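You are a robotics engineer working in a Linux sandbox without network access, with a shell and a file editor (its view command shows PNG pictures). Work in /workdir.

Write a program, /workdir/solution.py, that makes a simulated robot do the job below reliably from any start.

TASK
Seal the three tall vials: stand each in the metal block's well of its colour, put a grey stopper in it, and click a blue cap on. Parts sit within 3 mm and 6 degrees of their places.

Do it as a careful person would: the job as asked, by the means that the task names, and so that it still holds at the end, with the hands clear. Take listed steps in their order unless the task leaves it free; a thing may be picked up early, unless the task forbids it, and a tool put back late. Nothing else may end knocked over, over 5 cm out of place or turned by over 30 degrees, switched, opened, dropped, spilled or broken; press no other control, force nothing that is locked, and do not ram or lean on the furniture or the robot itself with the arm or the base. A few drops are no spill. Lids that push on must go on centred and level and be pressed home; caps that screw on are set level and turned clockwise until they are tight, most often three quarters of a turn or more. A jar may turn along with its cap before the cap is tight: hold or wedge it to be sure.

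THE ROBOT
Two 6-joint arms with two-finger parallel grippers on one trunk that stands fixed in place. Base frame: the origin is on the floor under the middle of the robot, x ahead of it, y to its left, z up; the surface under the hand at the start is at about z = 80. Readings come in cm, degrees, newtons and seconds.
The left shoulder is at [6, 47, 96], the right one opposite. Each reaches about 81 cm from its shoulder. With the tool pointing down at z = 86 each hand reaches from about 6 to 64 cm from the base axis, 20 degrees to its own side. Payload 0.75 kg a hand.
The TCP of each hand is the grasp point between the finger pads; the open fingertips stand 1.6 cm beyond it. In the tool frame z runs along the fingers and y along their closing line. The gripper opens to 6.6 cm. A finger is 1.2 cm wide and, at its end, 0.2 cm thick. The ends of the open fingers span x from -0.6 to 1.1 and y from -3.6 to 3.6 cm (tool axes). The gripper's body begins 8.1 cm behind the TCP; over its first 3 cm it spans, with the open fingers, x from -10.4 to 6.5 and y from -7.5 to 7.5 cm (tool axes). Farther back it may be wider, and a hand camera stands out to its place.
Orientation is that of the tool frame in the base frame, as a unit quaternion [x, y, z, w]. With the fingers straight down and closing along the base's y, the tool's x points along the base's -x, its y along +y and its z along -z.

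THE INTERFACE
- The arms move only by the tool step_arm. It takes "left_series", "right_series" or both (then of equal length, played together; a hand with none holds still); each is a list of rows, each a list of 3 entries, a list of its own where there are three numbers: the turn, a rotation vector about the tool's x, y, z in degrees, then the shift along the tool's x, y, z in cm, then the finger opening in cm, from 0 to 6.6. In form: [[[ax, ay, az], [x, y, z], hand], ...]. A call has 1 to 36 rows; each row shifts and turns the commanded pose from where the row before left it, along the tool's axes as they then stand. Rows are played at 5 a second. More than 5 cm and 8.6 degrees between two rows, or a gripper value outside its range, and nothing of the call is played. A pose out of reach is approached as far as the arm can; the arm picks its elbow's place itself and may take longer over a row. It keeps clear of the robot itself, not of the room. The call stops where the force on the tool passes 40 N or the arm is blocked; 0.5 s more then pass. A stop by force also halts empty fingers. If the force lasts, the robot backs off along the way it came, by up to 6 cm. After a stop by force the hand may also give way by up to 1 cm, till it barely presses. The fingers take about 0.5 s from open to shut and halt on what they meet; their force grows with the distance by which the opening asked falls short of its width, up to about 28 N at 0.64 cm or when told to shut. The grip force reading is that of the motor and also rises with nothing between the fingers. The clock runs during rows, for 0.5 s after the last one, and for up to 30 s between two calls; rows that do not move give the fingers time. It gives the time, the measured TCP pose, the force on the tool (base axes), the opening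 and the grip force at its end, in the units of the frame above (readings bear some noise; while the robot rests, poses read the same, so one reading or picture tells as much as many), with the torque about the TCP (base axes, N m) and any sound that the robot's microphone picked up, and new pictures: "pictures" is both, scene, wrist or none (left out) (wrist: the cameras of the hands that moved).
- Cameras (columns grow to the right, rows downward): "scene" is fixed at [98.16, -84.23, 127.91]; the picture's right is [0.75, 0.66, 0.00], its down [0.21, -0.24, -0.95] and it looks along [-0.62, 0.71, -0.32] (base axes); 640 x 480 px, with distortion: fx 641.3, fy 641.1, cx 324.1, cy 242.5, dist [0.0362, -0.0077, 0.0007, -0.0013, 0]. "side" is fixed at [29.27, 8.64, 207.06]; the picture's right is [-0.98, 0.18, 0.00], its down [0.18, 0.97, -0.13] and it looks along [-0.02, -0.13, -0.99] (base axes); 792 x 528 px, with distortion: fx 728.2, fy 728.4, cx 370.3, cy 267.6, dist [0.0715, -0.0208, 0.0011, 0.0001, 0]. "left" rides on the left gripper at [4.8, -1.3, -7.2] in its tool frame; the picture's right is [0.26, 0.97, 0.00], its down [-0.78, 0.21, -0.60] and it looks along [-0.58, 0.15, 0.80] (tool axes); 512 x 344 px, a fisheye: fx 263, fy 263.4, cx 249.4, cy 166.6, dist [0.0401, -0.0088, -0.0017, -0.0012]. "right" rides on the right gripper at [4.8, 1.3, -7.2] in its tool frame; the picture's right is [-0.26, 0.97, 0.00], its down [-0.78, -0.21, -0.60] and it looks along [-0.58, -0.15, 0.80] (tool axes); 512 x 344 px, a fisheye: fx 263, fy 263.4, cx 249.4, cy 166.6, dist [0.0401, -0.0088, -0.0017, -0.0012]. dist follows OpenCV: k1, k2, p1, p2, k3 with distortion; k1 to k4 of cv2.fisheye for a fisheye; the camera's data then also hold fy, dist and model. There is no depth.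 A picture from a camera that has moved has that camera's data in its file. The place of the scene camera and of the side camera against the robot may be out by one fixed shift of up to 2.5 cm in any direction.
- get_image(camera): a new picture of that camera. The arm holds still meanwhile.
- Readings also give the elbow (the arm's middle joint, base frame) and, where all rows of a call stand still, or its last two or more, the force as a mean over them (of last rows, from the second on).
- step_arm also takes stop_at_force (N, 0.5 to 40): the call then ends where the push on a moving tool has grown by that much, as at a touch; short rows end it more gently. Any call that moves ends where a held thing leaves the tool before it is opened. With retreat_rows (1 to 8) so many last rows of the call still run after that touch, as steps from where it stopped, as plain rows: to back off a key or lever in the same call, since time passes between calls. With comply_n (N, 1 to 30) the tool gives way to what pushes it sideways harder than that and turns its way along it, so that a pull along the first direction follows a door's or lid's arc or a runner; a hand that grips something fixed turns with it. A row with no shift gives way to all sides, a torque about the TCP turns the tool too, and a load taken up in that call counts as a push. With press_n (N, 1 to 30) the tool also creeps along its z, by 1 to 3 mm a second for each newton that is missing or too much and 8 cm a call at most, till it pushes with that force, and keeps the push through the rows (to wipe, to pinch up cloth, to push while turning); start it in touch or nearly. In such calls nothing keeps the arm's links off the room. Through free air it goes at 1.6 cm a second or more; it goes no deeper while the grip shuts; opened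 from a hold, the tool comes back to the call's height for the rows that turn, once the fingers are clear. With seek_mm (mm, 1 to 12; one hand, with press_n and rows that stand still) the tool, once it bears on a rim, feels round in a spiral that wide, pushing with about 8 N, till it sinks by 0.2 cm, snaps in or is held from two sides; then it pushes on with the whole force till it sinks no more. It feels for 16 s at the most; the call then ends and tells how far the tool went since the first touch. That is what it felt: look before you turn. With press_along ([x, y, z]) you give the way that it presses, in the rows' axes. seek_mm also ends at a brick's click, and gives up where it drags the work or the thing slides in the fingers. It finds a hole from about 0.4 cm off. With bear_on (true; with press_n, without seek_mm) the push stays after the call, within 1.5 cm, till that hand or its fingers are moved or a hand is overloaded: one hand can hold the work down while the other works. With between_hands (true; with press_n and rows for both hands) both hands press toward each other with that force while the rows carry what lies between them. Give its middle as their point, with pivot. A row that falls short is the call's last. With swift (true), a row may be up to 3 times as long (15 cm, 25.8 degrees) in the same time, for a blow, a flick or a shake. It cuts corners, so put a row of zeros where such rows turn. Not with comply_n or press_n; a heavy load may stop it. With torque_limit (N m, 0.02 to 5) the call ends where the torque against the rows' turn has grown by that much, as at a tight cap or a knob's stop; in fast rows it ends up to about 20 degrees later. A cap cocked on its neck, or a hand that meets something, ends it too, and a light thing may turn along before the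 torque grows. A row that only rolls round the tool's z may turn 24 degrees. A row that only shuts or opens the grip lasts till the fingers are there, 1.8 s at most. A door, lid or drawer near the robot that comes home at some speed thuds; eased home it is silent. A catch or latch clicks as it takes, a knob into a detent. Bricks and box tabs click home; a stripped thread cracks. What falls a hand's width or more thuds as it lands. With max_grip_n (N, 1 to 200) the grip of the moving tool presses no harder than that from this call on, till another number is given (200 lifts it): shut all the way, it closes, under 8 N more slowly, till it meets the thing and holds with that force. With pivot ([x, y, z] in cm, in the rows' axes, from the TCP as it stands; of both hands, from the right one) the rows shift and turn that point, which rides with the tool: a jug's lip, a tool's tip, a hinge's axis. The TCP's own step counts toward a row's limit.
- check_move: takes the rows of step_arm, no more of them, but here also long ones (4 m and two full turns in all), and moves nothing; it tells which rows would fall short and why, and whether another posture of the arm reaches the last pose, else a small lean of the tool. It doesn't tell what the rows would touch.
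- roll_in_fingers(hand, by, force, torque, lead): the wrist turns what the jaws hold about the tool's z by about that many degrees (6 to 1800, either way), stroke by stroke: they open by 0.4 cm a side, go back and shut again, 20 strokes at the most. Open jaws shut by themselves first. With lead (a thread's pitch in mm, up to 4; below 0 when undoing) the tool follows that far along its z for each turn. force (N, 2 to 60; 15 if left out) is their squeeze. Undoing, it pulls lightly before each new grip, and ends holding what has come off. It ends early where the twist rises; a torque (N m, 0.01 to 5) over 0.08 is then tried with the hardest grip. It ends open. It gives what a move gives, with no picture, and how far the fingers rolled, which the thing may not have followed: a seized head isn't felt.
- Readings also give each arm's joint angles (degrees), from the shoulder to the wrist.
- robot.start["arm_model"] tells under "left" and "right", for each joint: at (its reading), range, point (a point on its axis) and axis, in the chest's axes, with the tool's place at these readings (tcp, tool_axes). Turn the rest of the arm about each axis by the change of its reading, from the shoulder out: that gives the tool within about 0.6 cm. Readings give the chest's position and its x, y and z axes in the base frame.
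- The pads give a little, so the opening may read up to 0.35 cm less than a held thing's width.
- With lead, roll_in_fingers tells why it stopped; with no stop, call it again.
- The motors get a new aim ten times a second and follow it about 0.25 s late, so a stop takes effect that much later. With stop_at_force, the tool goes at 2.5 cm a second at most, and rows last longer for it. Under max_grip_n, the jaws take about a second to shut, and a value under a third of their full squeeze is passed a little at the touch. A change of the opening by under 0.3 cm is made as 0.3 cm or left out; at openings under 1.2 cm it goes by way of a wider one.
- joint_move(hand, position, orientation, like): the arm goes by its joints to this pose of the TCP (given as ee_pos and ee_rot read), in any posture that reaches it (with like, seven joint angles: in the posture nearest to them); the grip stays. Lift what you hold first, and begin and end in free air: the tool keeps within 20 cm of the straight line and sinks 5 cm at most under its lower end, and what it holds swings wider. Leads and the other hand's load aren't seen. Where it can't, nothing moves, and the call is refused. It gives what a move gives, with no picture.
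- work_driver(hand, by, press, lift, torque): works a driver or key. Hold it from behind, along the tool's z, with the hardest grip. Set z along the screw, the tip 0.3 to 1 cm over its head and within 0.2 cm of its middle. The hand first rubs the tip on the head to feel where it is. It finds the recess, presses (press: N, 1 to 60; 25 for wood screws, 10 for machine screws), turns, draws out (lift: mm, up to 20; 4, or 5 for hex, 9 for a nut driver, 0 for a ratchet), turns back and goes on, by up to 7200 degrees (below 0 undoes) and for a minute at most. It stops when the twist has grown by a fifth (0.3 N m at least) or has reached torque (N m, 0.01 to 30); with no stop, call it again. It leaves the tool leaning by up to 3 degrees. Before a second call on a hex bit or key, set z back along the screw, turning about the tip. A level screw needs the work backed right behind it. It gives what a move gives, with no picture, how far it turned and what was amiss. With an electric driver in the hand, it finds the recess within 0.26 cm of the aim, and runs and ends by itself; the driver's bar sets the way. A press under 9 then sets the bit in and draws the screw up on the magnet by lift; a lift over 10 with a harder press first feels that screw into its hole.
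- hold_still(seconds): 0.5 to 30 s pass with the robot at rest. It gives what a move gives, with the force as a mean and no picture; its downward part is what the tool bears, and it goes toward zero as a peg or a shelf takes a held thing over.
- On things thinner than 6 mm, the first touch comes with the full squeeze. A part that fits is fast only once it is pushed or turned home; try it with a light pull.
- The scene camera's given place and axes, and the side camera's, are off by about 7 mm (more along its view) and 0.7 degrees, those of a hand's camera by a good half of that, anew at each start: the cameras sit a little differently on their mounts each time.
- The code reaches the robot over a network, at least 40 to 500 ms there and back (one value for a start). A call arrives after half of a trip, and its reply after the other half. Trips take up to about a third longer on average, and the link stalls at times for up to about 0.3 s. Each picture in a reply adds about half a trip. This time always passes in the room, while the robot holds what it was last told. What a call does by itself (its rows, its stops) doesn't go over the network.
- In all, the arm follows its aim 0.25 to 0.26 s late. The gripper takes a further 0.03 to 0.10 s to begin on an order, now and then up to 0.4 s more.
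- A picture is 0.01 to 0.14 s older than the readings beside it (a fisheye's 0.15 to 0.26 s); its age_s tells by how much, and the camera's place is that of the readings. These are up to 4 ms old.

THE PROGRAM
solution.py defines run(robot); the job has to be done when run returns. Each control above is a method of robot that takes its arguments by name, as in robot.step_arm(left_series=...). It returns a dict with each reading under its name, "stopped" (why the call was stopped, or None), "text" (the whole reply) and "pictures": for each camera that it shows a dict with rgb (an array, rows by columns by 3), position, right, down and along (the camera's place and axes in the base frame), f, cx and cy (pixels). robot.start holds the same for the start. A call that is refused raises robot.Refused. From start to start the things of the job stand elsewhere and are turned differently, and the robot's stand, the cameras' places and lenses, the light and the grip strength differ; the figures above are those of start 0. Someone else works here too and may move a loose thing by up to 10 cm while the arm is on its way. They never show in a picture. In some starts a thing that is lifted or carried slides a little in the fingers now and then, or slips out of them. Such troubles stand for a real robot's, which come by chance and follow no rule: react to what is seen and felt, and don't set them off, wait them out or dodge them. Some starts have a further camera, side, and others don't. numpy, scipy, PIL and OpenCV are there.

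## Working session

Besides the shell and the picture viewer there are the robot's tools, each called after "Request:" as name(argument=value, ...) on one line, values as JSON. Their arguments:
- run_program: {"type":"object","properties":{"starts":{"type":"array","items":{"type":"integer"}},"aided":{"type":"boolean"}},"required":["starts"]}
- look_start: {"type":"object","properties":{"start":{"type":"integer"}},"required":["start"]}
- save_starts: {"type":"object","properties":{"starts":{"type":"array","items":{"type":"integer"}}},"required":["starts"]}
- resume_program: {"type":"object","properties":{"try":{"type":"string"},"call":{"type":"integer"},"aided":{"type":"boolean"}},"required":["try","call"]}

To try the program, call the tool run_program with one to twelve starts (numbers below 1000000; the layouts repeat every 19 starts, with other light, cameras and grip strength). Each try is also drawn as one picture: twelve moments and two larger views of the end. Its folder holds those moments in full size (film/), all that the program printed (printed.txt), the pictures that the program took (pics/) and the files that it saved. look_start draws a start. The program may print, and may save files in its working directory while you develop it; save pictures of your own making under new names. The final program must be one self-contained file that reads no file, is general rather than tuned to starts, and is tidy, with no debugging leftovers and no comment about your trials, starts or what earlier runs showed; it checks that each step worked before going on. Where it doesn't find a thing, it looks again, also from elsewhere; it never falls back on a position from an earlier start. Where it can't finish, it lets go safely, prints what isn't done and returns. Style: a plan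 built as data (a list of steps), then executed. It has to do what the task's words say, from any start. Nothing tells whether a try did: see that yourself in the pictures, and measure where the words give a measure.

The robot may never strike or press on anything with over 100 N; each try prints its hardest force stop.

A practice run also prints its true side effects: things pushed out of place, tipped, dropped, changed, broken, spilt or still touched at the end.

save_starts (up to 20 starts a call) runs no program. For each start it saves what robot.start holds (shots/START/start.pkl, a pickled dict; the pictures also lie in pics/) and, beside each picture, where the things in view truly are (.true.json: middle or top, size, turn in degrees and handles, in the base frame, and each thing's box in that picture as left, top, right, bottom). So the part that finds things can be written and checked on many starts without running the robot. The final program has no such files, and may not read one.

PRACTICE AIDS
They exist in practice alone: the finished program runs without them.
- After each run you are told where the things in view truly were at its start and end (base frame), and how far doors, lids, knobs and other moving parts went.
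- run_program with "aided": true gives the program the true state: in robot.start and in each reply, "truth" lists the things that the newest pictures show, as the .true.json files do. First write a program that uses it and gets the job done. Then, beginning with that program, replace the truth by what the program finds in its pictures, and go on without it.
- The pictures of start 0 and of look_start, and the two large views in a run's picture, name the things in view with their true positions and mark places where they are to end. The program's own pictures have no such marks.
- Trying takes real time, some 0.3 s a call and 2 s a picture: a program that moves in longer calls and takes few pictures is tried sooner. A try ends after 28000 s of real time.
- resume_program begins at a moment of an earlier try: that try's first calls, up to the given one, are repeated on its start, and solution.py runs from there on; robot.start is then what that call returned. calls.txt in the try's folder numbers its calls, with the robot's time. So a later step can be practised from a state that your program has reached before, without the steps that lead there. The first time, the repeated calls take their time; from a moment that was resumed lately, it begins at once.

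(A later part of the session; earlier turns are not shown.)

View /workdir/tmp/scenes0.png

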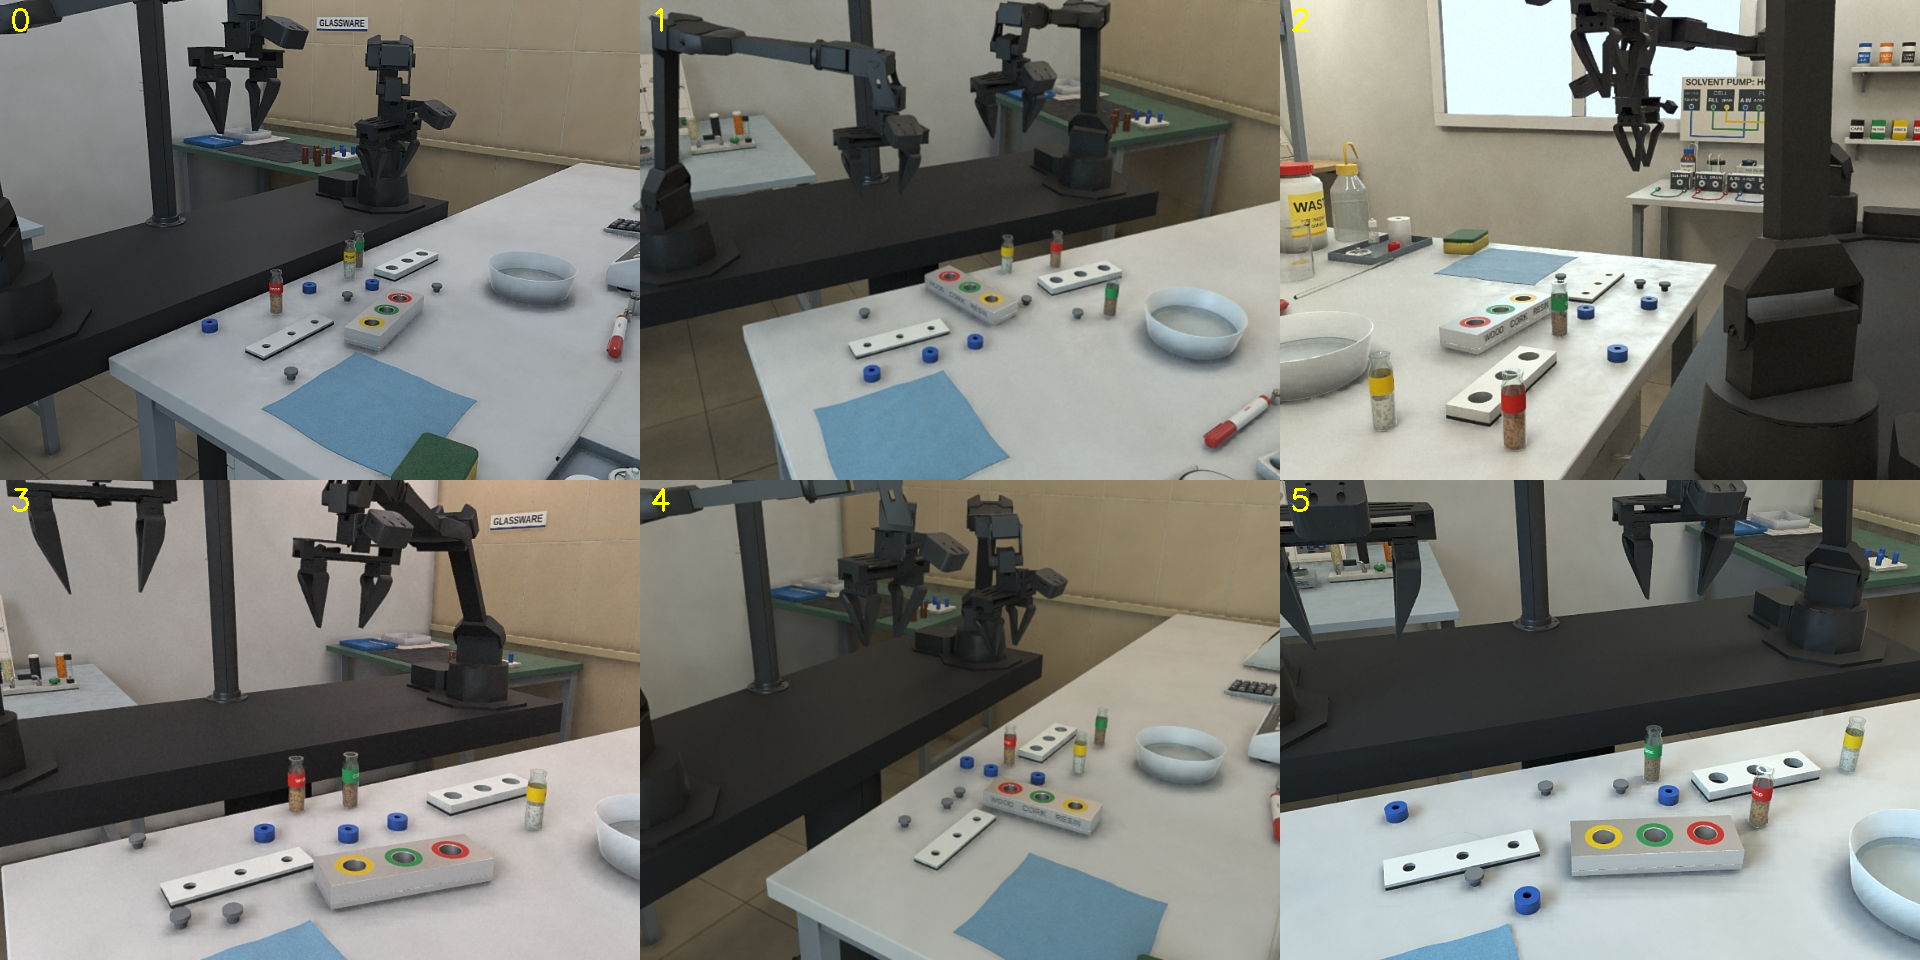

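View /workdir/tmp/scenes1.png

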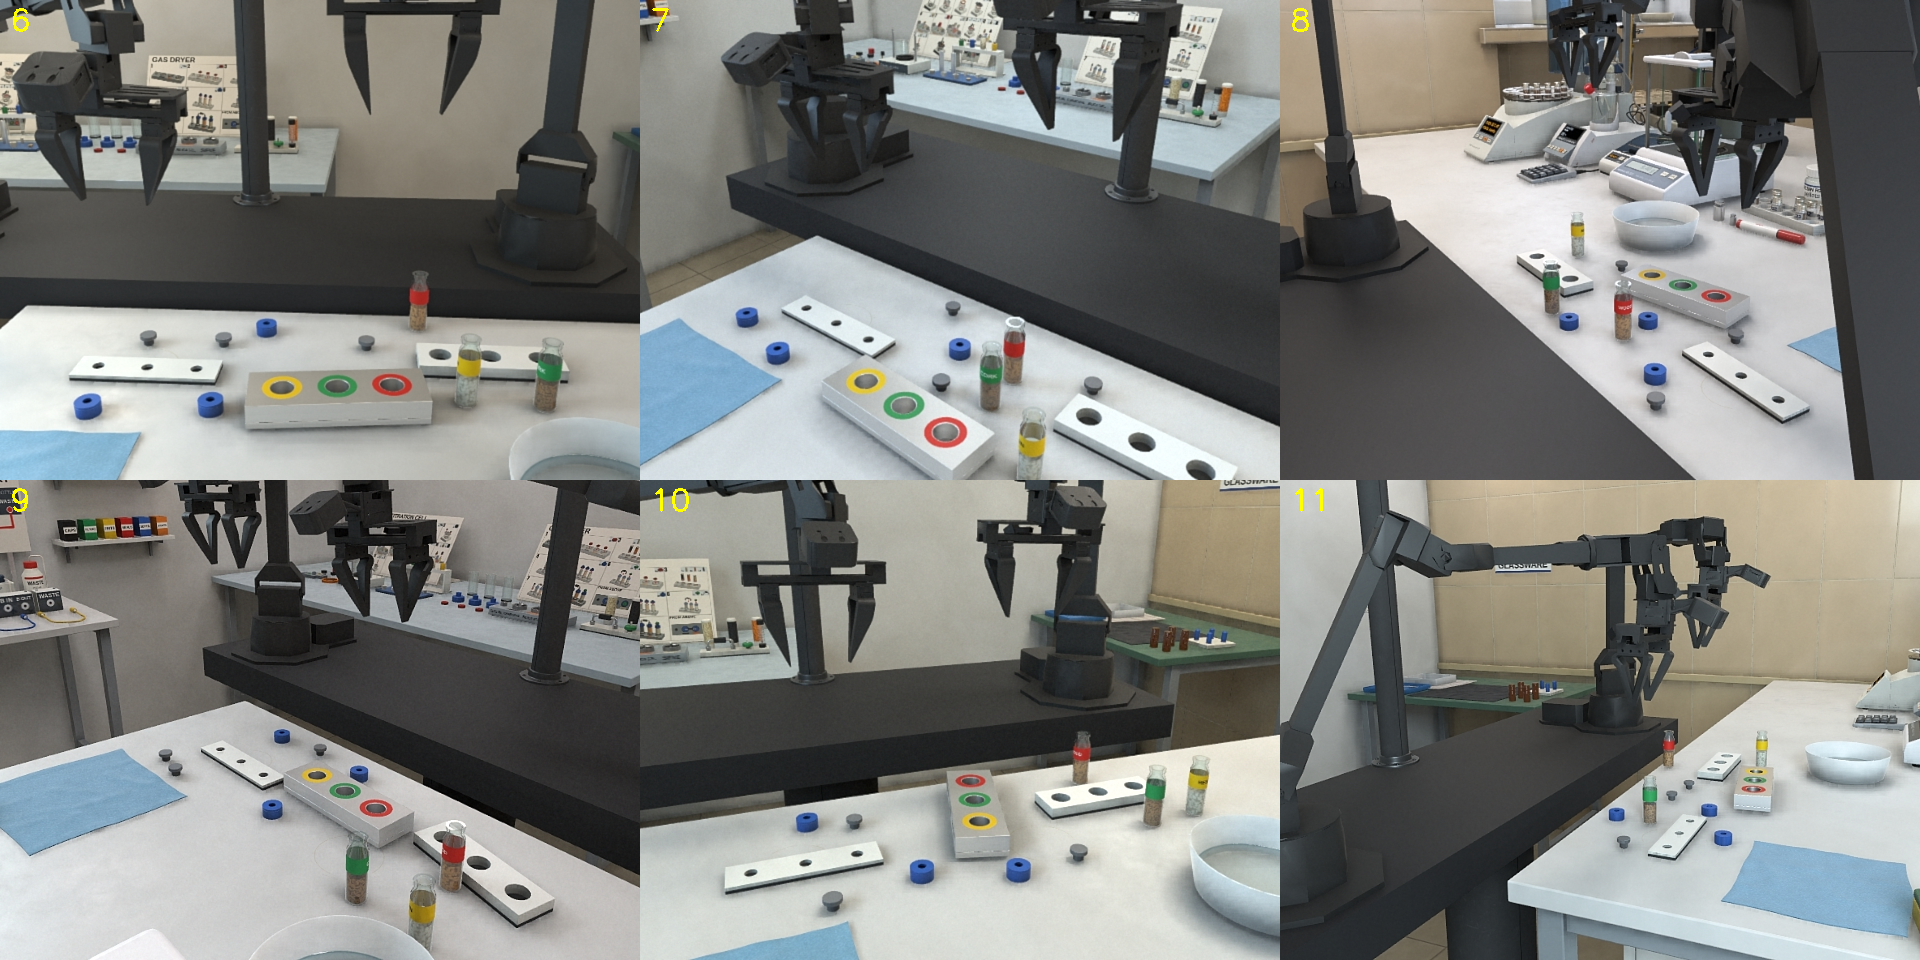

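View /workdir/tmp/scenes2.png

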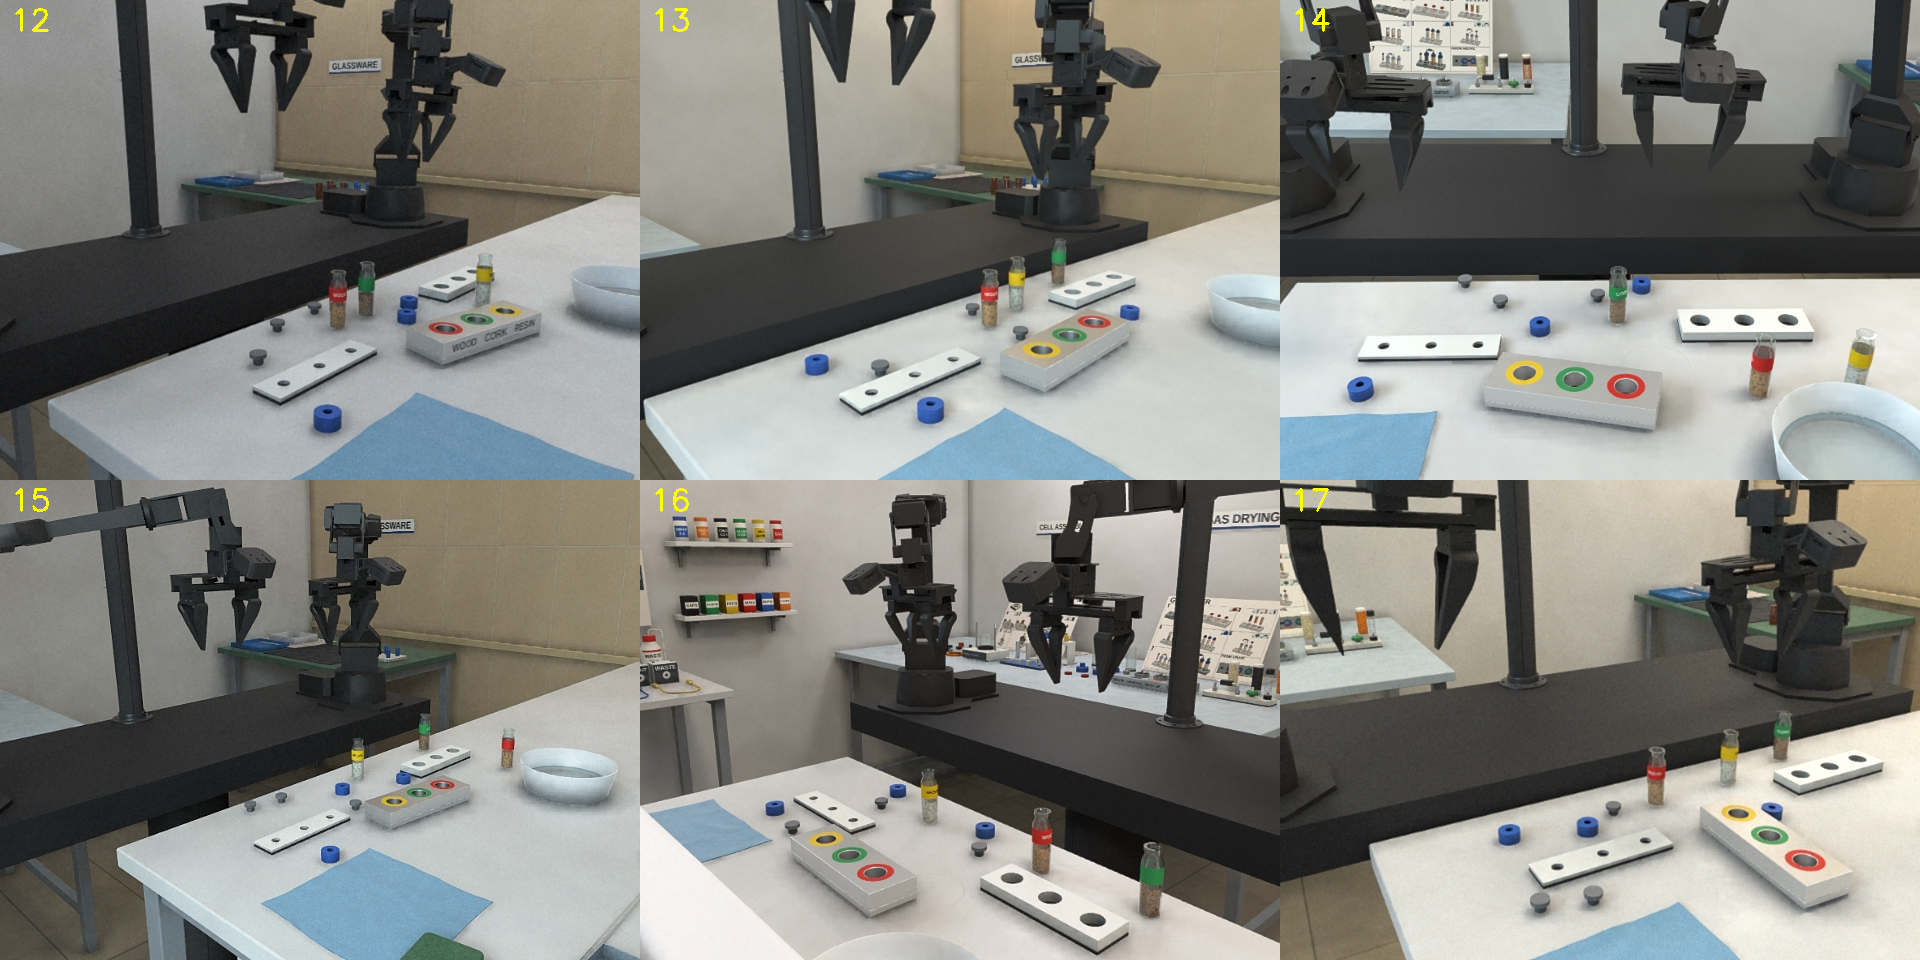

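```bash
cd /workdir; python3 -c "
import pickle,cv2,numpy as np
ims=[]
for i in [0,2,5,7,12,17]:
    s=pickle.load(open(f'shots/{i}/start.pkl','rb'))
    ims.append(np.hstack([s['pictures'][c]['rgb'][:,:,::-1] for c in ('left','right')]))
cv2.imwrite('tmp/a.png',np.hstack([np.vstack(ims[:3]),np.vstack(ims[3:])]))
s=pickle.load(open(f'shots/7/start.pkl','rb'))
im=s['pictures']['scene']['rgb'][280:480,160:500,::-1]
cv2.imwrite('tmp/b.png',cv2.resize(im,None,fx=4,fy=4,interpolation=cv2.INTER_CUBIC))
"
```

```text
(no output)
```

View /workdir/tmp/a.png

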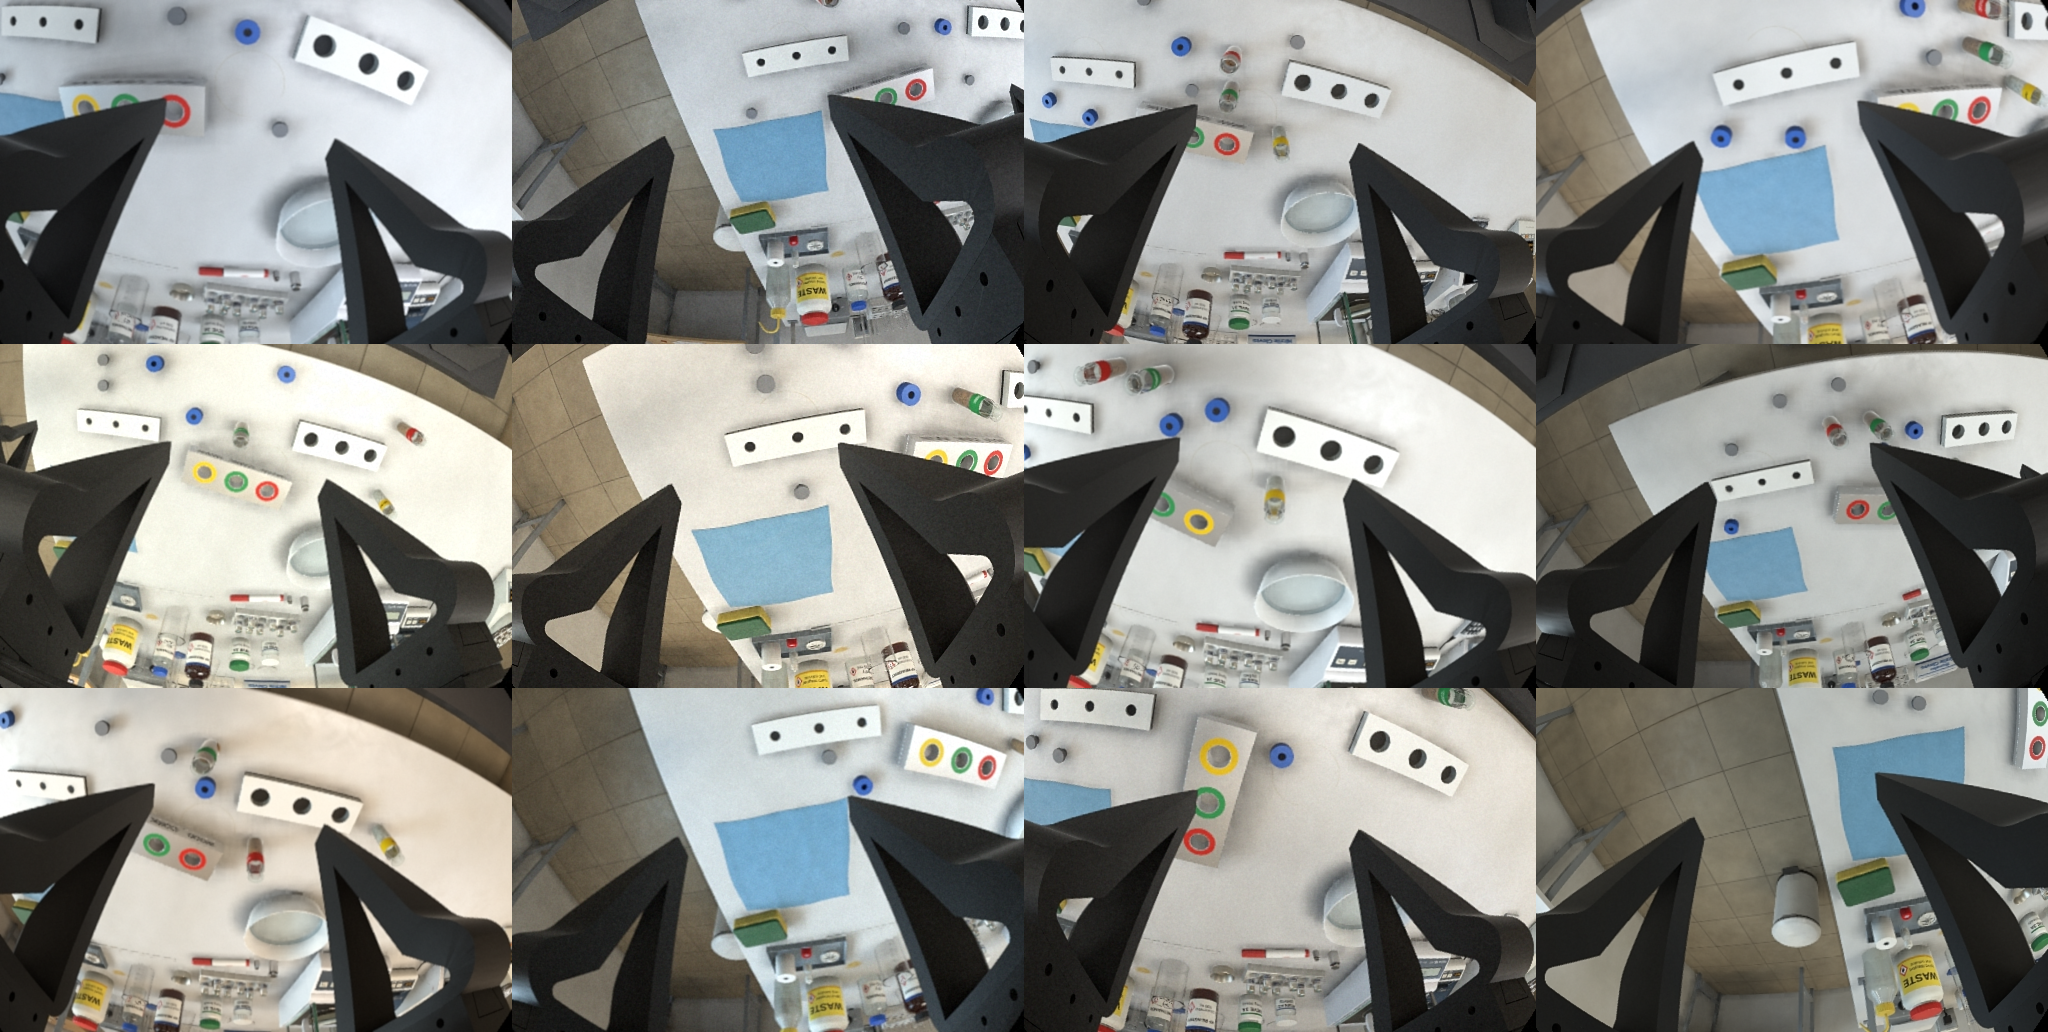

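View /workdir/tmp/b.png

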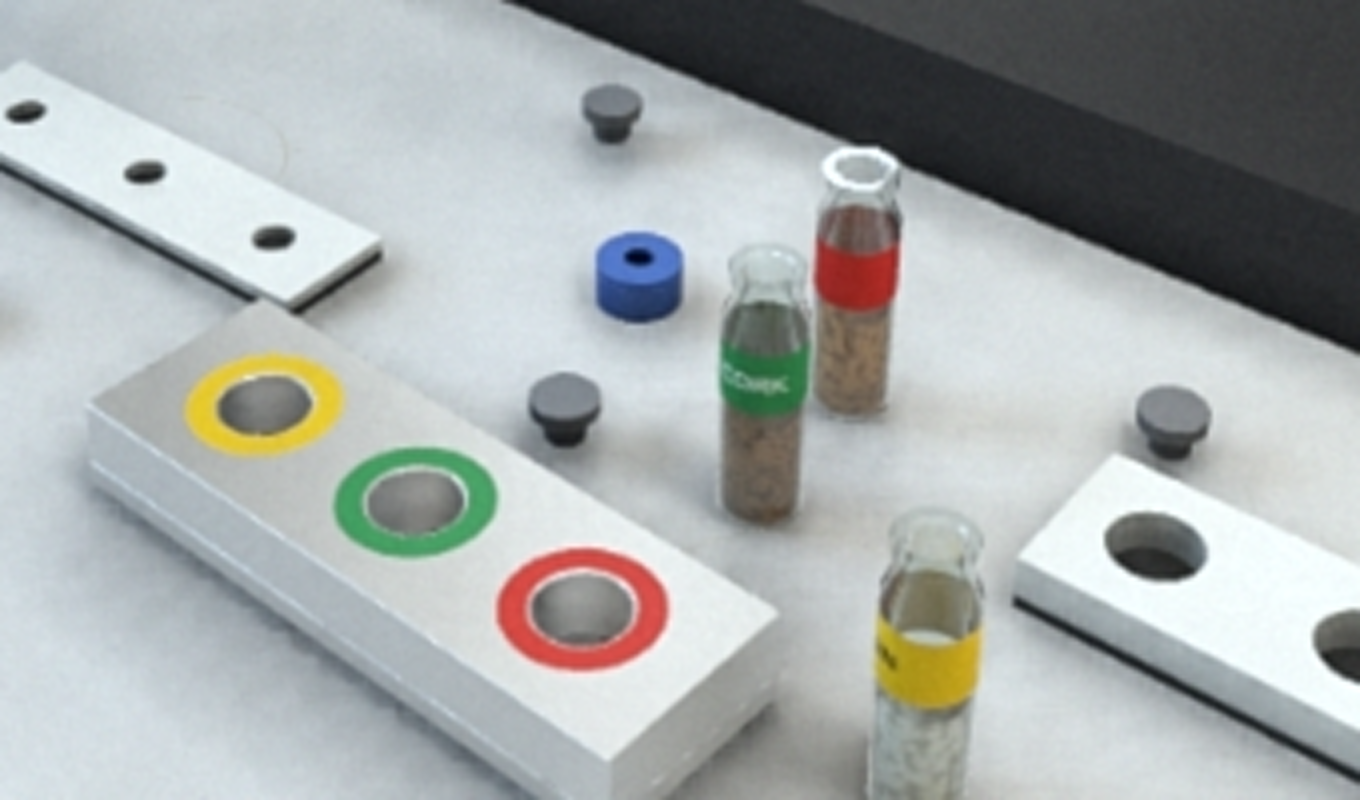

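```bash
cd /workdir; cat > solution.py <<'EOF'
import numpy as np, pickle, os, sys, time
from scipy.spatial.transform import Rotation as Rot
LOG=[]
def pose(r,h):
    return np.array(r[h+'_ee_pos']), Rot.from_quat(r[h+'_ee_rot'])
def down(yaw):
    return Rot.from_euler('z',yaw,degrees=True)*Rot.from_quat([0,1,0,0])
def run(robot):
    print(os.getcwd(), os.listdir('.'), sys.version, [a for a in dir(robot) if not a.startswith('_')])
    r=robot.start
    cmd={h:pose(r,h) for h in('left','right')}
    def go(h,p,R,w=6.6,pic='none',still=0,**kw):
        p0,R0=cmd[h]; p=np.array(p,float)
        rv=(R0.inv()*R).as_rotvec(degrees=True)
        n=int(max(1,np.ceil(np.linalg.norm(p-p0)/2.5),np.ceil(np.linalg.norm(rv)/6)))
        rows=[]
        Rk=R0
        for k in range(n):
            rows.append([(rv/n).tolist(),Rk.inv().apply((p-p0)/n).tolist(),w])
            Rk=Rk*Rot.from_rotvec(rv/n,degrees=True)
        rows+=[[[0,0,0],[0,0,0],w]]*still
        t=time.time()
        r=robot.step_arm(**{h+'_series':rows},pictures=pic,**kw)
        cmd[h]=(p,R)
        pm,Rm=pose(r,h)
        print(h,'cmd',p.round(2),'err',(pm-p).round(2),(Rm*R.inv()).as_rotvec(degrees=True).round(2),r[h+'_contact_force'],r['stopped'],r['clock'],round(time.time()-t,1))
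        LOG.append(dict(h=h,cmd=(p,R.as_quat()),r=r))
        return r
    r=go('right',[25,-35,105],down(0),pic='wrist'); print(r['text']); print(r.keys())
    for p,yaw in [([35,5,100],0),([40,0,96],0),([42,-4,92],0),([42,-4,92],-30),([42,-4,92],-60),([42,-4,92],-90),([42,-4,92],0),([42,-4,92],40),([42,-4,88],0),([42,-4,92],0),([38,-15,95],-30),([36,15,98],0),([30,8,100],0),([45,10,92],-20)]:
        r=go('left',p,down(yaw),pic='wrist',still=2)
    for w in (5,4,3,2,1,0,6.6):
        r=go('left',[45,10,92],down(-20),w=w,pic='wrist',still=3); print(r['left_width'],r['left_grip_force'])
    for d in ([.1,0,0],[.2,0,0],[.3,0,0],[.5,0,0],[.7,0,0],[.5,0,0],[.3,0,0],[0,0,0],[0,.2,0],[0,.4,0],[0,.6,0],[0,.3,0],[0,0,0],[0,0,.2],[0,0,.4],[0,0,.8],[0,0,.4],[0,0,0]):
        r=go('left',np.array([45,10,92])+d,down(-20))
    print(r['text'])
    pickle.dump(LOG,open('log.pkl','wb'))
EOF
```

```text
(no output)
```

Request:
run_program(starts=[0], aided=true)

```text
start 0: the program ran to its end; ended at 56 s after 40 calls; force stops 0; side effects: none; picture: runs/002_start0/film.png
truly, at the start (base frame, cm): sealing block middle [43.5, -4.6, 81.4], turned -79.0 degrees; wood headspace vial middle [26.7, -12.8, 83.7], turned 30.0 degrees; rubber stopper middle [43.3, -27.0, 80.7], turned 95.0 degrees; cork headspace vial middle [23.8, 13.7, 83.7], turned 160.0 degrees; rubber stopper middle [32.6, -0.9, 80.7], turned 77.0 degrees; resin headspace vial middle [26.2, 7.8, 83.7], turned 40.0 degrees; rubber stopper middle [42.4, 13.3, 80.7], turned 31.0 degrees; snap cap middle [32.6, 6.5, 80.7], turned 54.0 degrees; snap cap middle [23.3, -24.5, 80.7], turned -64.0 degrees; snap cap middle [24.9, -2.3, 80.7], turned 113.0 degrees; vial holder middle [31.5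, 20.0, 80.8], turned -90.0 degrees; stopper holder middle [35.0, -18.0, 80.4], turned -90.0 degrees; bowl of water middle [55.0, 25.0, 82.5], turned -90.0 degrees; top drawer middle [49.8, -3.0, 64.1], slid to 0.0 (shut 0.0, open 44.5); bench cloth middle [55.8, -25.2, 80.1], its own corners [[45.5, -15.2, 80.1], [45.6, -34.9, 80.1], [65.4, -34.9, 80.1], [65.3, -15.1, 80.1]], 100% lying open
truly, at the end (base frame, cm): sealing block middle [43.5, -4.6, 81.4], turned -79.0 degrees; wood headspace vial middle [26.7, -12.8, 83.7], turned 30.0 degrees; rubber stopper middle [43.3, -27.0, 80.7], turned 95.0 degrees; cork headspace vial middle [23.8, 13.7, 83.7], turned 160.0 degrees; rubber stopper middle [32.6, -0.9, 80.7], turned 77.0 degrees; resin headspace vial middle [26.2, 7.8, 83.7], turned 40.0 degrees; rubber stopper middle [42.4, 13.3, 80.7], turned 31.0 degrees; snap cap middle [32.6, 6.5, 80.7], turned 54.0 degrees; snap cap middle [23.3, -24.5, 80.7], turned -64.0 degrees; snap cap middle [24.9, -2.3, 80.7], turned 113.0 degrees; vial holder middle [31.5, 20.0, 80.8], turned -90.0 degrees; bowl of water middle [55.0, 25.0, 82.5], turned -90.0 degrees; stopper holder middle [35.0, -18.0, 80.4], turned -90.0 degrees; balance power key middle [69.2, 38.2, 86.8], slid to -0.0 (shut 0.0, open 0.2); tare key middle [69.2, 41.0, 86.8], slid to -0.0 (shut 0.0, open 0.2); bench cloth middle [55.8, -25.2, 80.1], its own corners [[45.5, -15.2, 80.1], [45.6, -34.9, 80.1], [65.4, -34.9, 80.1], [65.3, -15.1, 80.1]], 100% lying open
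truly, parts that move: top drawer slides from 0 (shut) to 445 (open) mm: 0 at the start, 0 to 0 on the way, 0 at the end; balance power key slides from 0 (shut) to 2 (open) mm: -0 at the start, -0 to -0 on the way, -0 at the end; tare key slides from 0 (shut) to 2 (open) mm: -0 at the start, -0 to -0 on the way, -0 at the end
45.2 10.  92. ] err [-12.35  15.85   1.61] [-1.07 -0.05 29.75] [-2.9, 0.0, 1.1] None 43.8 0.2
left cmd [45.3 10.  92. ] err [-12.38  15.95   1.62] [-1.07 -0.05 29.75] [-2.7, 0.7, 0.7] None 44.6 0.2
left cmd [45.5 10.  92. ] err [-12.45  16.12   1.51] [-0.82  0.03 29.76] [-5.5, 2.6, -0.1] None 45.4 0.3
left cmd [45.7 10.  92. ] err [-12.53  16.24   1.43] [-0.69  0.12 29.76] [-6.3, 4.1, -1.3] None 46.1 0.2
left cmd [45.5 10.  92. ] err [-12.32  16.23   1.44] [-0.69  0.12 29.76] [-5.1, 3.2, -0.7] None 46.9 0.2
left cmd [45.3 10.  92. ] err [-12.12  16.23   1.44] [-0.66  0.23 29.76] [-0.2, 2.2, -1.0] None 47.7 0.2
left cmd [45. 10. 92.] err [-12.    16.04   1.42] [-0.8   0.14 29.76] [5.2, -1.8, 0.6] None 48.5 0.2
left cmd [45.  10.2 92. ] err [-12.04  15.87   1.37] [-0.66  0.23 29.76] [6.1, -3.6, 1.7] None 49.2 0.2
left cmd [45.  10.4 92. ] err [-12.17  15.78   1.29] [-0.53  0.33 29.76] [6.9, -5.6, -1.3] None 50.0 0.2
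left cmd [45.  10.6 92. ] err [-12.33  15.72   1.22] [-0.53  0.33 29.76] [7.5, -5.5, 0.5] None 50.8 0.4
left cmd [45.  10.3 92. ] err [-12.33  16.02   1.22] [-0.53  0.33 29.76] [1.0, -0.3, -1.5] None 51.5 0.2
left cmd [45. 10. 92.] err [-12.22  16.16   1.41] [-0.8   0.14 29.76] [-6.0, 5.0, -1.1] None 52.3 0.2
left cmd [45.  10.  92.2] err [-12.23  16.16   1.29] [-0.66  0.23 29.76] [-4.3, 5.0, -2.1] None 53.1 0.2
left cmd [45.  10.  92.4] err [-12.31  16.22   1.15] [-0.4   0.42 29.76] [-3.6, 3.0, -2.7] None 53.8 0.2
left cmd [45.  10.  92.8] err [-12.33  16.12   1.02] [-0.13  0.61 29.76] [-2.4, 2.8, -2.5] None 54.6 0.2
left cmd [45.  10.  92.4] err [-12.17  16.     1.46] [-0.55  0.21 29.76] [-0.3, 0.9, 0.2] None 55.4 0.2
left cmd [45. 10. 92.] err [-12.01  15.86   1.77] [-1.09 -0.16 29.75] [1.9, -0.5, 3.6] None 56.1 0.4
clock: 56.1
left_ee_pos: [32.99, 25.86, 93.77]
left_ee_rot: [-0.085, 0.996, -0.009, 0.003]
left_contact_force: [1.9, -0.5, 3.6]
left_moment: [0.03, 0.15, -0.03]
left_width: 6.6
left_grip_force: 0.1
left_joint angles: [37.8, 1.0, 0.0, 112.8, 0.6, 65.1, 47.3]
left_elbow: [11.1, 43.0, 125.9]
right_ee_pos: [24.88, -35.19, 104.99]
right_ee_rot: [0.002, 1.0, 0.003, -0.002]
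right_contact_force: [0.5, 1.5, 0.5]
right_moment: [-0.03, 0.01, -0.03]
right_width: 6.6
right_grip_force: 0.2
right_joint angles: [31.8, -25.9, 0.0, 117.1, 0.3, 88.8, 31.9]
right_elbow: [-0.61, -51.1, 125.6]
left joints allow a turn about the tool's z of: [220.0, -120.0]
chest position: [0.0, 0.0, 95.98]
chest axes: [[1.0, 0.0, 0.0], [0.0, 1.0, 0.0], [0.0, 0.0, 1.0]]
```

```bash
cd /workdir; ls -R runs | head -70; head -c 6000 runs/002_start0/printed.txt; head -20 runs/002_start0/calls.txt
```

```text
runs:
002_start0

runs/002_start0:
calls.txt
film
film.png
log.pkl
pics
printed.txt
solution.py

runs/002_start0/film:
00_0s.png
01_6s.png
02_12s.png
03_18s.png
04_27s.png
05_32s.png
06_32s.png
07_39s.png
08_45s.png
09_50s.png
10_55s.png
11_56s.png

runs/002_start0/pics:
000_left.json
000_left.png
000_right.json
000_right.png
000_scene.json
000_scene.png
000_side.json
000_side.png
001_right.json
001_right.png
002_left.json
002_left.png
003_left.json
003_left.png
004_left.json
004_left.png
006_left.json
006_left.png
007_left.json
007_left.png
008_left.json
008_left.png
010_left.json
010_left.png
011_left.json
011_left.png
013_left.json
013_left.png
014_left.json
014_left.png
015_left.json
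015_left.png
016_left.json
016_left.png
018_left.json
018_left.png
019_left.json
019_left.png
020_left.json
020_left.png
022_left.json
022_left.png
023_left.json
/workdir/runs/002_start0 ['.link', 'solution.py', 'printed.txt', 'pics'] 3.13.15 (main, Aug  5 2026, 12:25:43) [GCC 15.3.0] ['Refused', 'start']
right cmd [ 25. -35. 105.] err [-0.03  0.    0.1 ] [ 0.    0.23 -0.11] [4.8, 3.8, 3.9] None 2.0 0.9
clock: 2.0
left_ee_pos: [34.59, 6.97, 101.61]
left_ee_rot: [0.003, 1.0, 0.01, -0.007]
left_contact_force: [-0.8, 1.0, 0.2]
left_moment: [-0.02, 0.09, -0.05]
left_width: 6.6
left_grip_force: 0.1
left_joint angles: [54.5, 29.0, 0.0, 56.7, 0.1, 95.6, 54.1]
left_elbow: [17.51, 30.9, 119.4]
right_ee_pos: [24.97, -35.0, 105.1]
right_ee_rot: [0.001, 1.0, 0.0, -0.002]
right_contact_force: [4.8, 3.8, 3.9]
right_moment: [-0.1, 0.03, -0.09]
right_width: 6.6
right_grip_force: 0.1
right_joint angles: [32.1, -25.4, 0.0, 116.5, 0.2, 89.1, 32.1]
right_elbow: [-0.29, -51.0, 125.69]
right joints allow a turn about the tool's z of: [140.0, -200.0]
chest position: [0.0, 0.0, 95.98]
chest axes: [[1.0, 0.0, 0.0], [0.0, 1.0, 0.0], [0.0, 0.0, 1.0]]
dict_keys(['stopped', 'text', 'clock', 'left_ee_pos', 'left_ee_rot', 'left_contact_force', 'left_moment', 'left_width', 'left_grip_force', 'left_joint angles', 'left_elbow', 'right_ee_pos', 'right_ee_rot', 'right_contact_force', 'right_moment', 'right_width', 'right_grip_force', 'right_joint angles', 'right_elbow', "right joints allow a turn about the tool's z of", 'chest position', 'chest axes', 'truth', 'pictures'])
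left cmd [ 35.   5. 100.] err [0.02 0.38 0.24] [0.11 0.11 0.11] [-8.0, 12.0, -3.5] None 3.4 0.7
left cmd [40.  0. 96.] err [-0.94  0.7   0.8 ] [0.   0.   0.23] [-4.6, 7.3, -0.8] None 4.8 0.8
left cmd [42. -4. 92.] err [-2.89  4.66  4.6 ] [0.   0.   0.23] [-4.6, 5.0, -0.3] None 5.6 0.6
left cmd [42. -4. 92.] err [-2.83  4.6   3.2 ] [0.62 0.55 0.2 ] [7.5, -11.8, -0.1] None 7.7 1.0
left cmd [42. -4. 92.] err [-2.92  4.7   4.53] [-0.04  0.16  0.16] [-4.6, 5.5, 0.2] None 9.7 0.9
left cmd [42. -4. 92.] err [-2.79  4.6   4.01] [0.24 0.24 0.16] [1.3, -3.4, 0.3] None 11.9 1.0
left cmd [42. -4. 92.] err [-2.77  4.61  3.34] [ 0.57  0.46 -0.34] [8.0, -11.0, 0.0] None 15.9 1.7
left cmd [42. -4. 92.] err [-2.75  4.61  3.65] [ 0.24  0.33 -0.48] [5.9, -8.9, -0.4] None 18.3 1.1
left cmd [42. -4. 88.] err [-2.75  4.63  3.18] [0.69 0.57 0.34] [12.7, -18.5, 1.4] None 20.7 1.1
left cmd [42. -4. 92.] err [-2.82  4.74  4.55] [-0.11  0.    0.23] [-7.7, 7.7, -2.2] None 22.1 0.7
left cmd [ 38. -15.  95.] err [ 1.19 15.75  1.57] [-0.11  0.03 29.89] [-6.9, 8.9, -1.2] None 22.9 0.7
left cmd [36. 15. 98.] err [-13.37  10.76   1.26] [-0.58 -0.23 29.18] [5.5, -5.9, 1.0] None 26.6 1.3
left cmd [ 30.   8. 100.] err [-9.38  9.08  1.35] [-0.23 -0.35 29.55] [-2.7, 7.3, -3.1] None 28.4 0.9
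left cmd [45. 10. 92.] err [-12.15  15.66   1.92] [-1.26 -0.48 29.75] [0.5, -1.6, 3.5] None 30.8 1.0
left cmd [45. 10. 92.] err [-12.24  15.75   1.72] [-0.84 -0.09 29.76] [-1.7, 0.4, 1.2] None 32.4 0.8
5.0 0.1
left cmd [45. 10. 92.] err [-12.19  15.66   1.71] [-0.99 -0.3  29.75] [1.6, -2.3, 2.8] None 34.0 0.9
4.01 0.1
left cmd [45. 10. 92.] err [-12.23  15.7    1.69] [-0.95 -0.07 29.87] [-0.1, -0.3, 1.5] None 35.6 0.8
2.99 0.1
left cmd [45. 10. 92.] err [-12.28  15.75   1.67] [-0.84 -0.09 29.87] [-2.9, 1.9, -0.3] None 37.2 0.8
2.01 0.0
left cmd [45. 10. 92.] err [-12.25  15.71   1.66] [-0.95 -0.07 29.87] [0.1, -1.0, 2.8] None 38.8 0.8
0.99 0.1
left cmd [45. 10. 92.] err [-12.3   15.76   1.65] [-7.100e-01  1.000e-02  2.987e+01] [-2.7, 1.1, 1.3] None 40.4 0.9
0.0 22.2
left cmd [45. 10. 92.] err [-12.26  15.7    1.63] [-1.07 -0.05 29.87] [0.3, -1.6, 2.1] None 42.2 0.8
6.6 0.2
left cmd [45.1 10.  92. ] err [-12.27  15.82   1.62] [-1.07 -0.05 29.75] [-0.4, -0.9, 2.7] None 43.0 0.2
left cmd [45.2 10.  92. ] err [-12.35  15.85   1.61] [-1.07 -0.05 29.75] [-2.9, 0.0, 1.1] None 43.8 0.2
left cmd [45.3 10.  92. ] err [-12.38  15.95   1.62] [-1.07 -0.05 29.75] [-2.7, 0.7, 0.7] None 44.6 0.2
left cmd [45.5 10.  92. ] err [-12.45  16.12   1.51] [-0.82  0.03 29.76] [-5.5, 2.6, -0.1] None 45.4 0.3
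left cmd [45.7 10.  92. ] err [-12.53  16.24   1.43] [-0.69  0.12 29.76] [-6.3, 4.1, -1.3] None 46.1 0.2
left cmd [45.5 10.  92. ] err [-12.32  16.23   1.44] [-0.69  0.12 29.76] [-5.1, 3.2, -0.7] None 46.9 0.2
left cmd [45.3 10.  92. ] err [-12.12  16.23   1.44] [-0.66  0.23 29.76] [-0.2, 2.2, -1.0] None 47.7 0.2
left cmd [45. 10. 92.] err [-12.    16.04   1.42] [-0.8   0.14 29.76] [5.2, -1.8, 0.6] None 48.5 0.2
left cmd [45.  10.2 92. ] err [-12.04  15.87   1.37] [-0.66  0.23 29.76] [6.1, -3.6, 1.7] None 49.2 0.2
left cmd [45.  10.4 92. ] err [-12.17  15.78   1.29] [-0.53  0.33 29.76] [6.9, -5.6, -1.3] None 50.0 0.2
left cmd [45.  10.6 92. ] err [-12.33  15.72   1.22] [-0.53  0.33 29.76] [7.5, -5.5, 0.5] None 50.8 0.4
left cmd [45.  10.3 92. ] err [-12.33  16.02   1.22] [-0.53  0.33 29.76] [1.0, -0.3, -1.5] None 51.5 0.2
left cmd [45. 10. 92.] err [-12.22  16.16   1.41] [-0.8   0.14 29.76] [-6.0, 5.0, -1.1] None 52.3 0.2
left cmd [45.  10.  92.2] err [-12.23  16.16   1.29] [-0.66  0.23 29.76] [-4.3, 5.0, -2.1] None 53.1 0.2
left cmd [45.  10.  92.4] err [-12.31  16.22   1.15] [-0.4   0.42 29.76] [-3.6, 3.0, -2.7] None 53.8 0.2
left cmd [45.  10.  92.8] err [-12.33  16.12   1.02] [-0.13  0.61 29.76] [-2.4, 2.8, -2.5] None 54.6 0.2
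left cmd [45.  10.  92.4] err [-12.17  16.     1.46] [-0.55  0.21 29.76] [-0.3, 0.9, 0.2] None 55.4 0.2
left cmd [45. 10. 92.] err [-12.01  15.86   1.77] [-1.09 -0.16 29.75] [1.9, -0.5, 3.6] None 56.1 0.4
clock: 56.1
left_ee_pos: [32.99, 25.86, 93.77]
left_ee_rot: [-0.085, 0.996, -0.009, 0.003]
left_contact_force: [1.9, -0.5, 3.6]
left_moment: [0.03, 0.15, -0.03]
left_width: 6.6
left_grip_force: 0.1
left_joint angles: [37.8, 1.0, 0.0, 112.8, 0.6, 65.1, 47.3]
left_elbow: [11.1, 43.0, 125.9]
right_ee_pos: [24.88, -35.19, 104.99]
right_ee_rot: [0.002, 1.0, 0.003, -0.002]
right_contact_force: [0.5, 1.5, 0.5]
right_moment: [-0.03, 0.01, -0.03]
right_width: 6.6
right_grip_force: 0.2
right_joint angles: [31.8, -25.9, 0.0, 117.1, 0.3, 88.8, 31.9]
right_elbow: [-0.61, 1 2.0 s step_arm
2 3.4 s step_arm
3 4.8 s step_arm
4 5.6 s step_arm
5 7.7 s step_arm
6 9.7 s step_arm
7 11.9 s step_arm
8 15.9 s step_arm
9 18.3 s step_arm
10 20.7 s step_arm
11 22.1 s step_arm
12 22.9 s step_arm
13 26.6 s step_arm
14 28.4 s step_arm
15 30.8 s step_arm
16 32.4 s step_arm
17 34.0 s step_arm
18 35.6 s step_arm
19 37.2 s step_arm
20 38.8 s step_arm
```

```bash
cd /workdir; python3 -c "
import pickle,cv2,numpy as np
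L=pickle.load(open('runs/002_start0/log.pkl','rb'))
print(L[2]['r']['text']); print(L[3]['r']['text'][:600]); print(L[3]['r']['truth'])
ims=[L[i]['r']['pictures']['left']['rgb'][:,:,::-1] for i in (1,3,4,5,6,8,9,12,14,16,18,20)]
cv2.imwrite('tmp/a.png',np.vstack([np.hstack(ims[i:i+3]) for i in (0,3,6,9)]))
"
```

```text
clock: 4.8
left_ee_pos: [39.06, 0.7, 96.8]
left_ee_rot: [-0.002, 1.0, 0.0, 0.0]
left_contact_force: [-4.6, 7.3, -0.8]
left_moment: [-0.08, -0.02, 0.09]
left_width: 6.6
left_grip_force: 0.1
left_joint angles: [54.5, 56.6, 0.0, 15.5, 0.0, 107.9, 54.6]
left_elbow: [22.5, 23.9, 107.49]
left hand out of reach, approached as far as the arm can: row 4 (row 4: the arm is stretched; short by 1.2 cm and 0.0 degrees)
right_ee_pos: [24.92, -35.07, 105.06]
right_ee_rot: [0.001, 1.0, 0.002, -0.001]
right_contact_force: [2.7, 3.8, 2.7]
right_moment: [-0.06, 0.03, -0.1]
right_width: 6.6
right_grip_force: 0.1
right_joint angles: [32.0, -25.7, 0.0, 116.8, 0.3, 88.9, 32.1]
right_elbow: [-0.48, -51.11, 125.59]
left joints allow a turn about the tool's z of: [230.0, -120.0]
chest position: [0.0, 0.0, 95.98]
chest axes: [[1.0, 0.0, 0.0], [0.0, 1.0, 0.0], [0.0, 0.0, 1.0]]
clock: 5.6
left_ee_pos: [39.11, 0.66, 96.6]
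left_ee_rot: [-0.002, 1.0, 0.0, 0.0]
left_contact_force: [-4.6, 5.0, -0.3]
left_moment: [-0.12, -0.04, 0.05]
left_width: 6.6
left_grip_force: 0.0
left_joint angles: [54.5, 57.5, 0.0, 14.1, 0.0, 108.4, 54.6]
left_elbow: [22.59, 23.81, 107.1]
left hand out of reach, approached as far as the arm can: row 1 (row 1: the arm is stretched; short by 1.9 cm and 0.0 degrees)
right_ee_pos: [24.92, -35.07, 105.06]
right_ee_rot: [0.001, 1.0, 0.002, -0.001]
right_contact_force: [2.6, 3.2, 1.6]
right_moment: [-0.11, 0.03, -0.08]
right_width: 6.6
right_grip_force: 0
[{'name': 'sealing block', 'centre': [43.5, -4.6, 81.4], 'size': [18.0, 6.0, 2.8], 'yaw': -79.0, 'tilt': 0, 'foot_top_z': [80.0, 82.8]}, {'name': 'wood headspace vial', 'centre': [26.7, -12.8, 83.7], 'size': [2.3, 2.3, 7.5], 'yaw': 30.0, 'tilt': 0, 'foot_top_z': [80.0, 87.5]}, {'name': 'rubber stopper', 'centre': [43.3, -27.0, 80.7], 'size': [1.9, 1.9, 1.4], 'yaw': 95.0, 'tilt': 0, 'foot_top_z': [80.0, 81.4]}, {'name': 'cork headspace vial', 'centre': [23.8, 13.7, 83.7], 'size': [2.3, 2.3, 7.5], 'yaw': 160.0, 'tilt': 0, 'foot_top_z': [80.0, 87.5]}, {'name': 'rubber stopper', 'centre': [32.6, -0.9, 80.7], 'size': [1.9, 1.9, 1.4], 'yaw': 77.0, 'tilt': 0, 'foot_top_z': [80.0, 81.4]}, {'name': 'resin headspace vial', 'centre': [26.2, 7.8, 83.7], 'size': [2.3, 2.3, 7.5], 'yaw': 40.0, 'tilt': 0, 'foot_top_z': [80.0, 87.5]}, {'name': 'rubber stopper', 'centre': [42.4, 13.3, 80.7], 'size': [1.9, 1.9, 1.4], 'yaw': 31.0, 'tilt': 0, 'foot_top_z': [80.0, 81.4]}, {'name': 'snap cap', 'centre': [32.6, 6.5, 80.7], 'size': [2.6, 2.6, 1.4], 'yaw': 54.0, 'tilt': 0, 'foot_top_z': [80.0, 81.4]}, {'name': 'snap cap', 'centre': [23.3, -24.5, 80.7], 'size': [2.6, 2.6, 1.4], 'yaw': -64.0, 'tilt': 0, 'foot_top_z': [80.0, 81.4]}, {'name': 'snap cap',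 'centre': [24.9, -2.3, 80.7], 'size': [2.6, 2.6, 1.4], 'yaw': 113.0, 'tilt': 0, 'foot_top_z': [80.0, 81.4]}, {'name': 'stopper holder', 'centre': [35.0, -18.0, 80.4], 'size': [16.0, 4.0, 0.8], 'yaw': -90.0, 'tilt': 0, 'foot_top_z': [80.0, 80.8]}, {'name': 'vial holder', 'centre': [31.5, 20.0, 80.8], 'size': [16.0, 5.0, 1.6], 'yaw': -90.0, 'tilt': 0, 'foot_top_z': [80.0, 81.6]}, {'name': 'bowl of water', 'centre': [55.0, 25.0, 82.5], 'size': [15.6, 15.2, 5.1], 'yaw': -90.0, 'tilt': 0, 'foot_top_z': [80.0, 85.1]}, {'name': 'top drawer', 'centre': [49.8, -3.0, 64.1], 'handles': [[26.2, -3.0, 65.3]], 'moves': 'slides', 'axis': [-1.0, 0.0, 0.0], 'now': 0.0, 'shut_open': [0.0, 44.5]}, {'name': 'bench cloth', 'centre': [55.8, -25.2, 80.1], 'corners': [[65.4, -34.9, 80.1], [65.3, -15.1, 80.1], [45.5, -15.2, 80.1], [45.6, -34.9, 80.1]], 'top_z': 80.2, 'own_corners': [[45.5, -15.2, 80.1], [45.6, -34.9, 80.1], [65.4, -34.9, 80.1], [65.3, -15.1, 80.1]], 'lies_open': 1.0}, {'name': 'marker pen', 'centre': [73.5, 15.0, 80.9], 'size': [13.5, 2.0, 1.8], 'yaw': -78.0, 'tilt': 0, 'foot_top_z': [80.0, 81.8]}]
```

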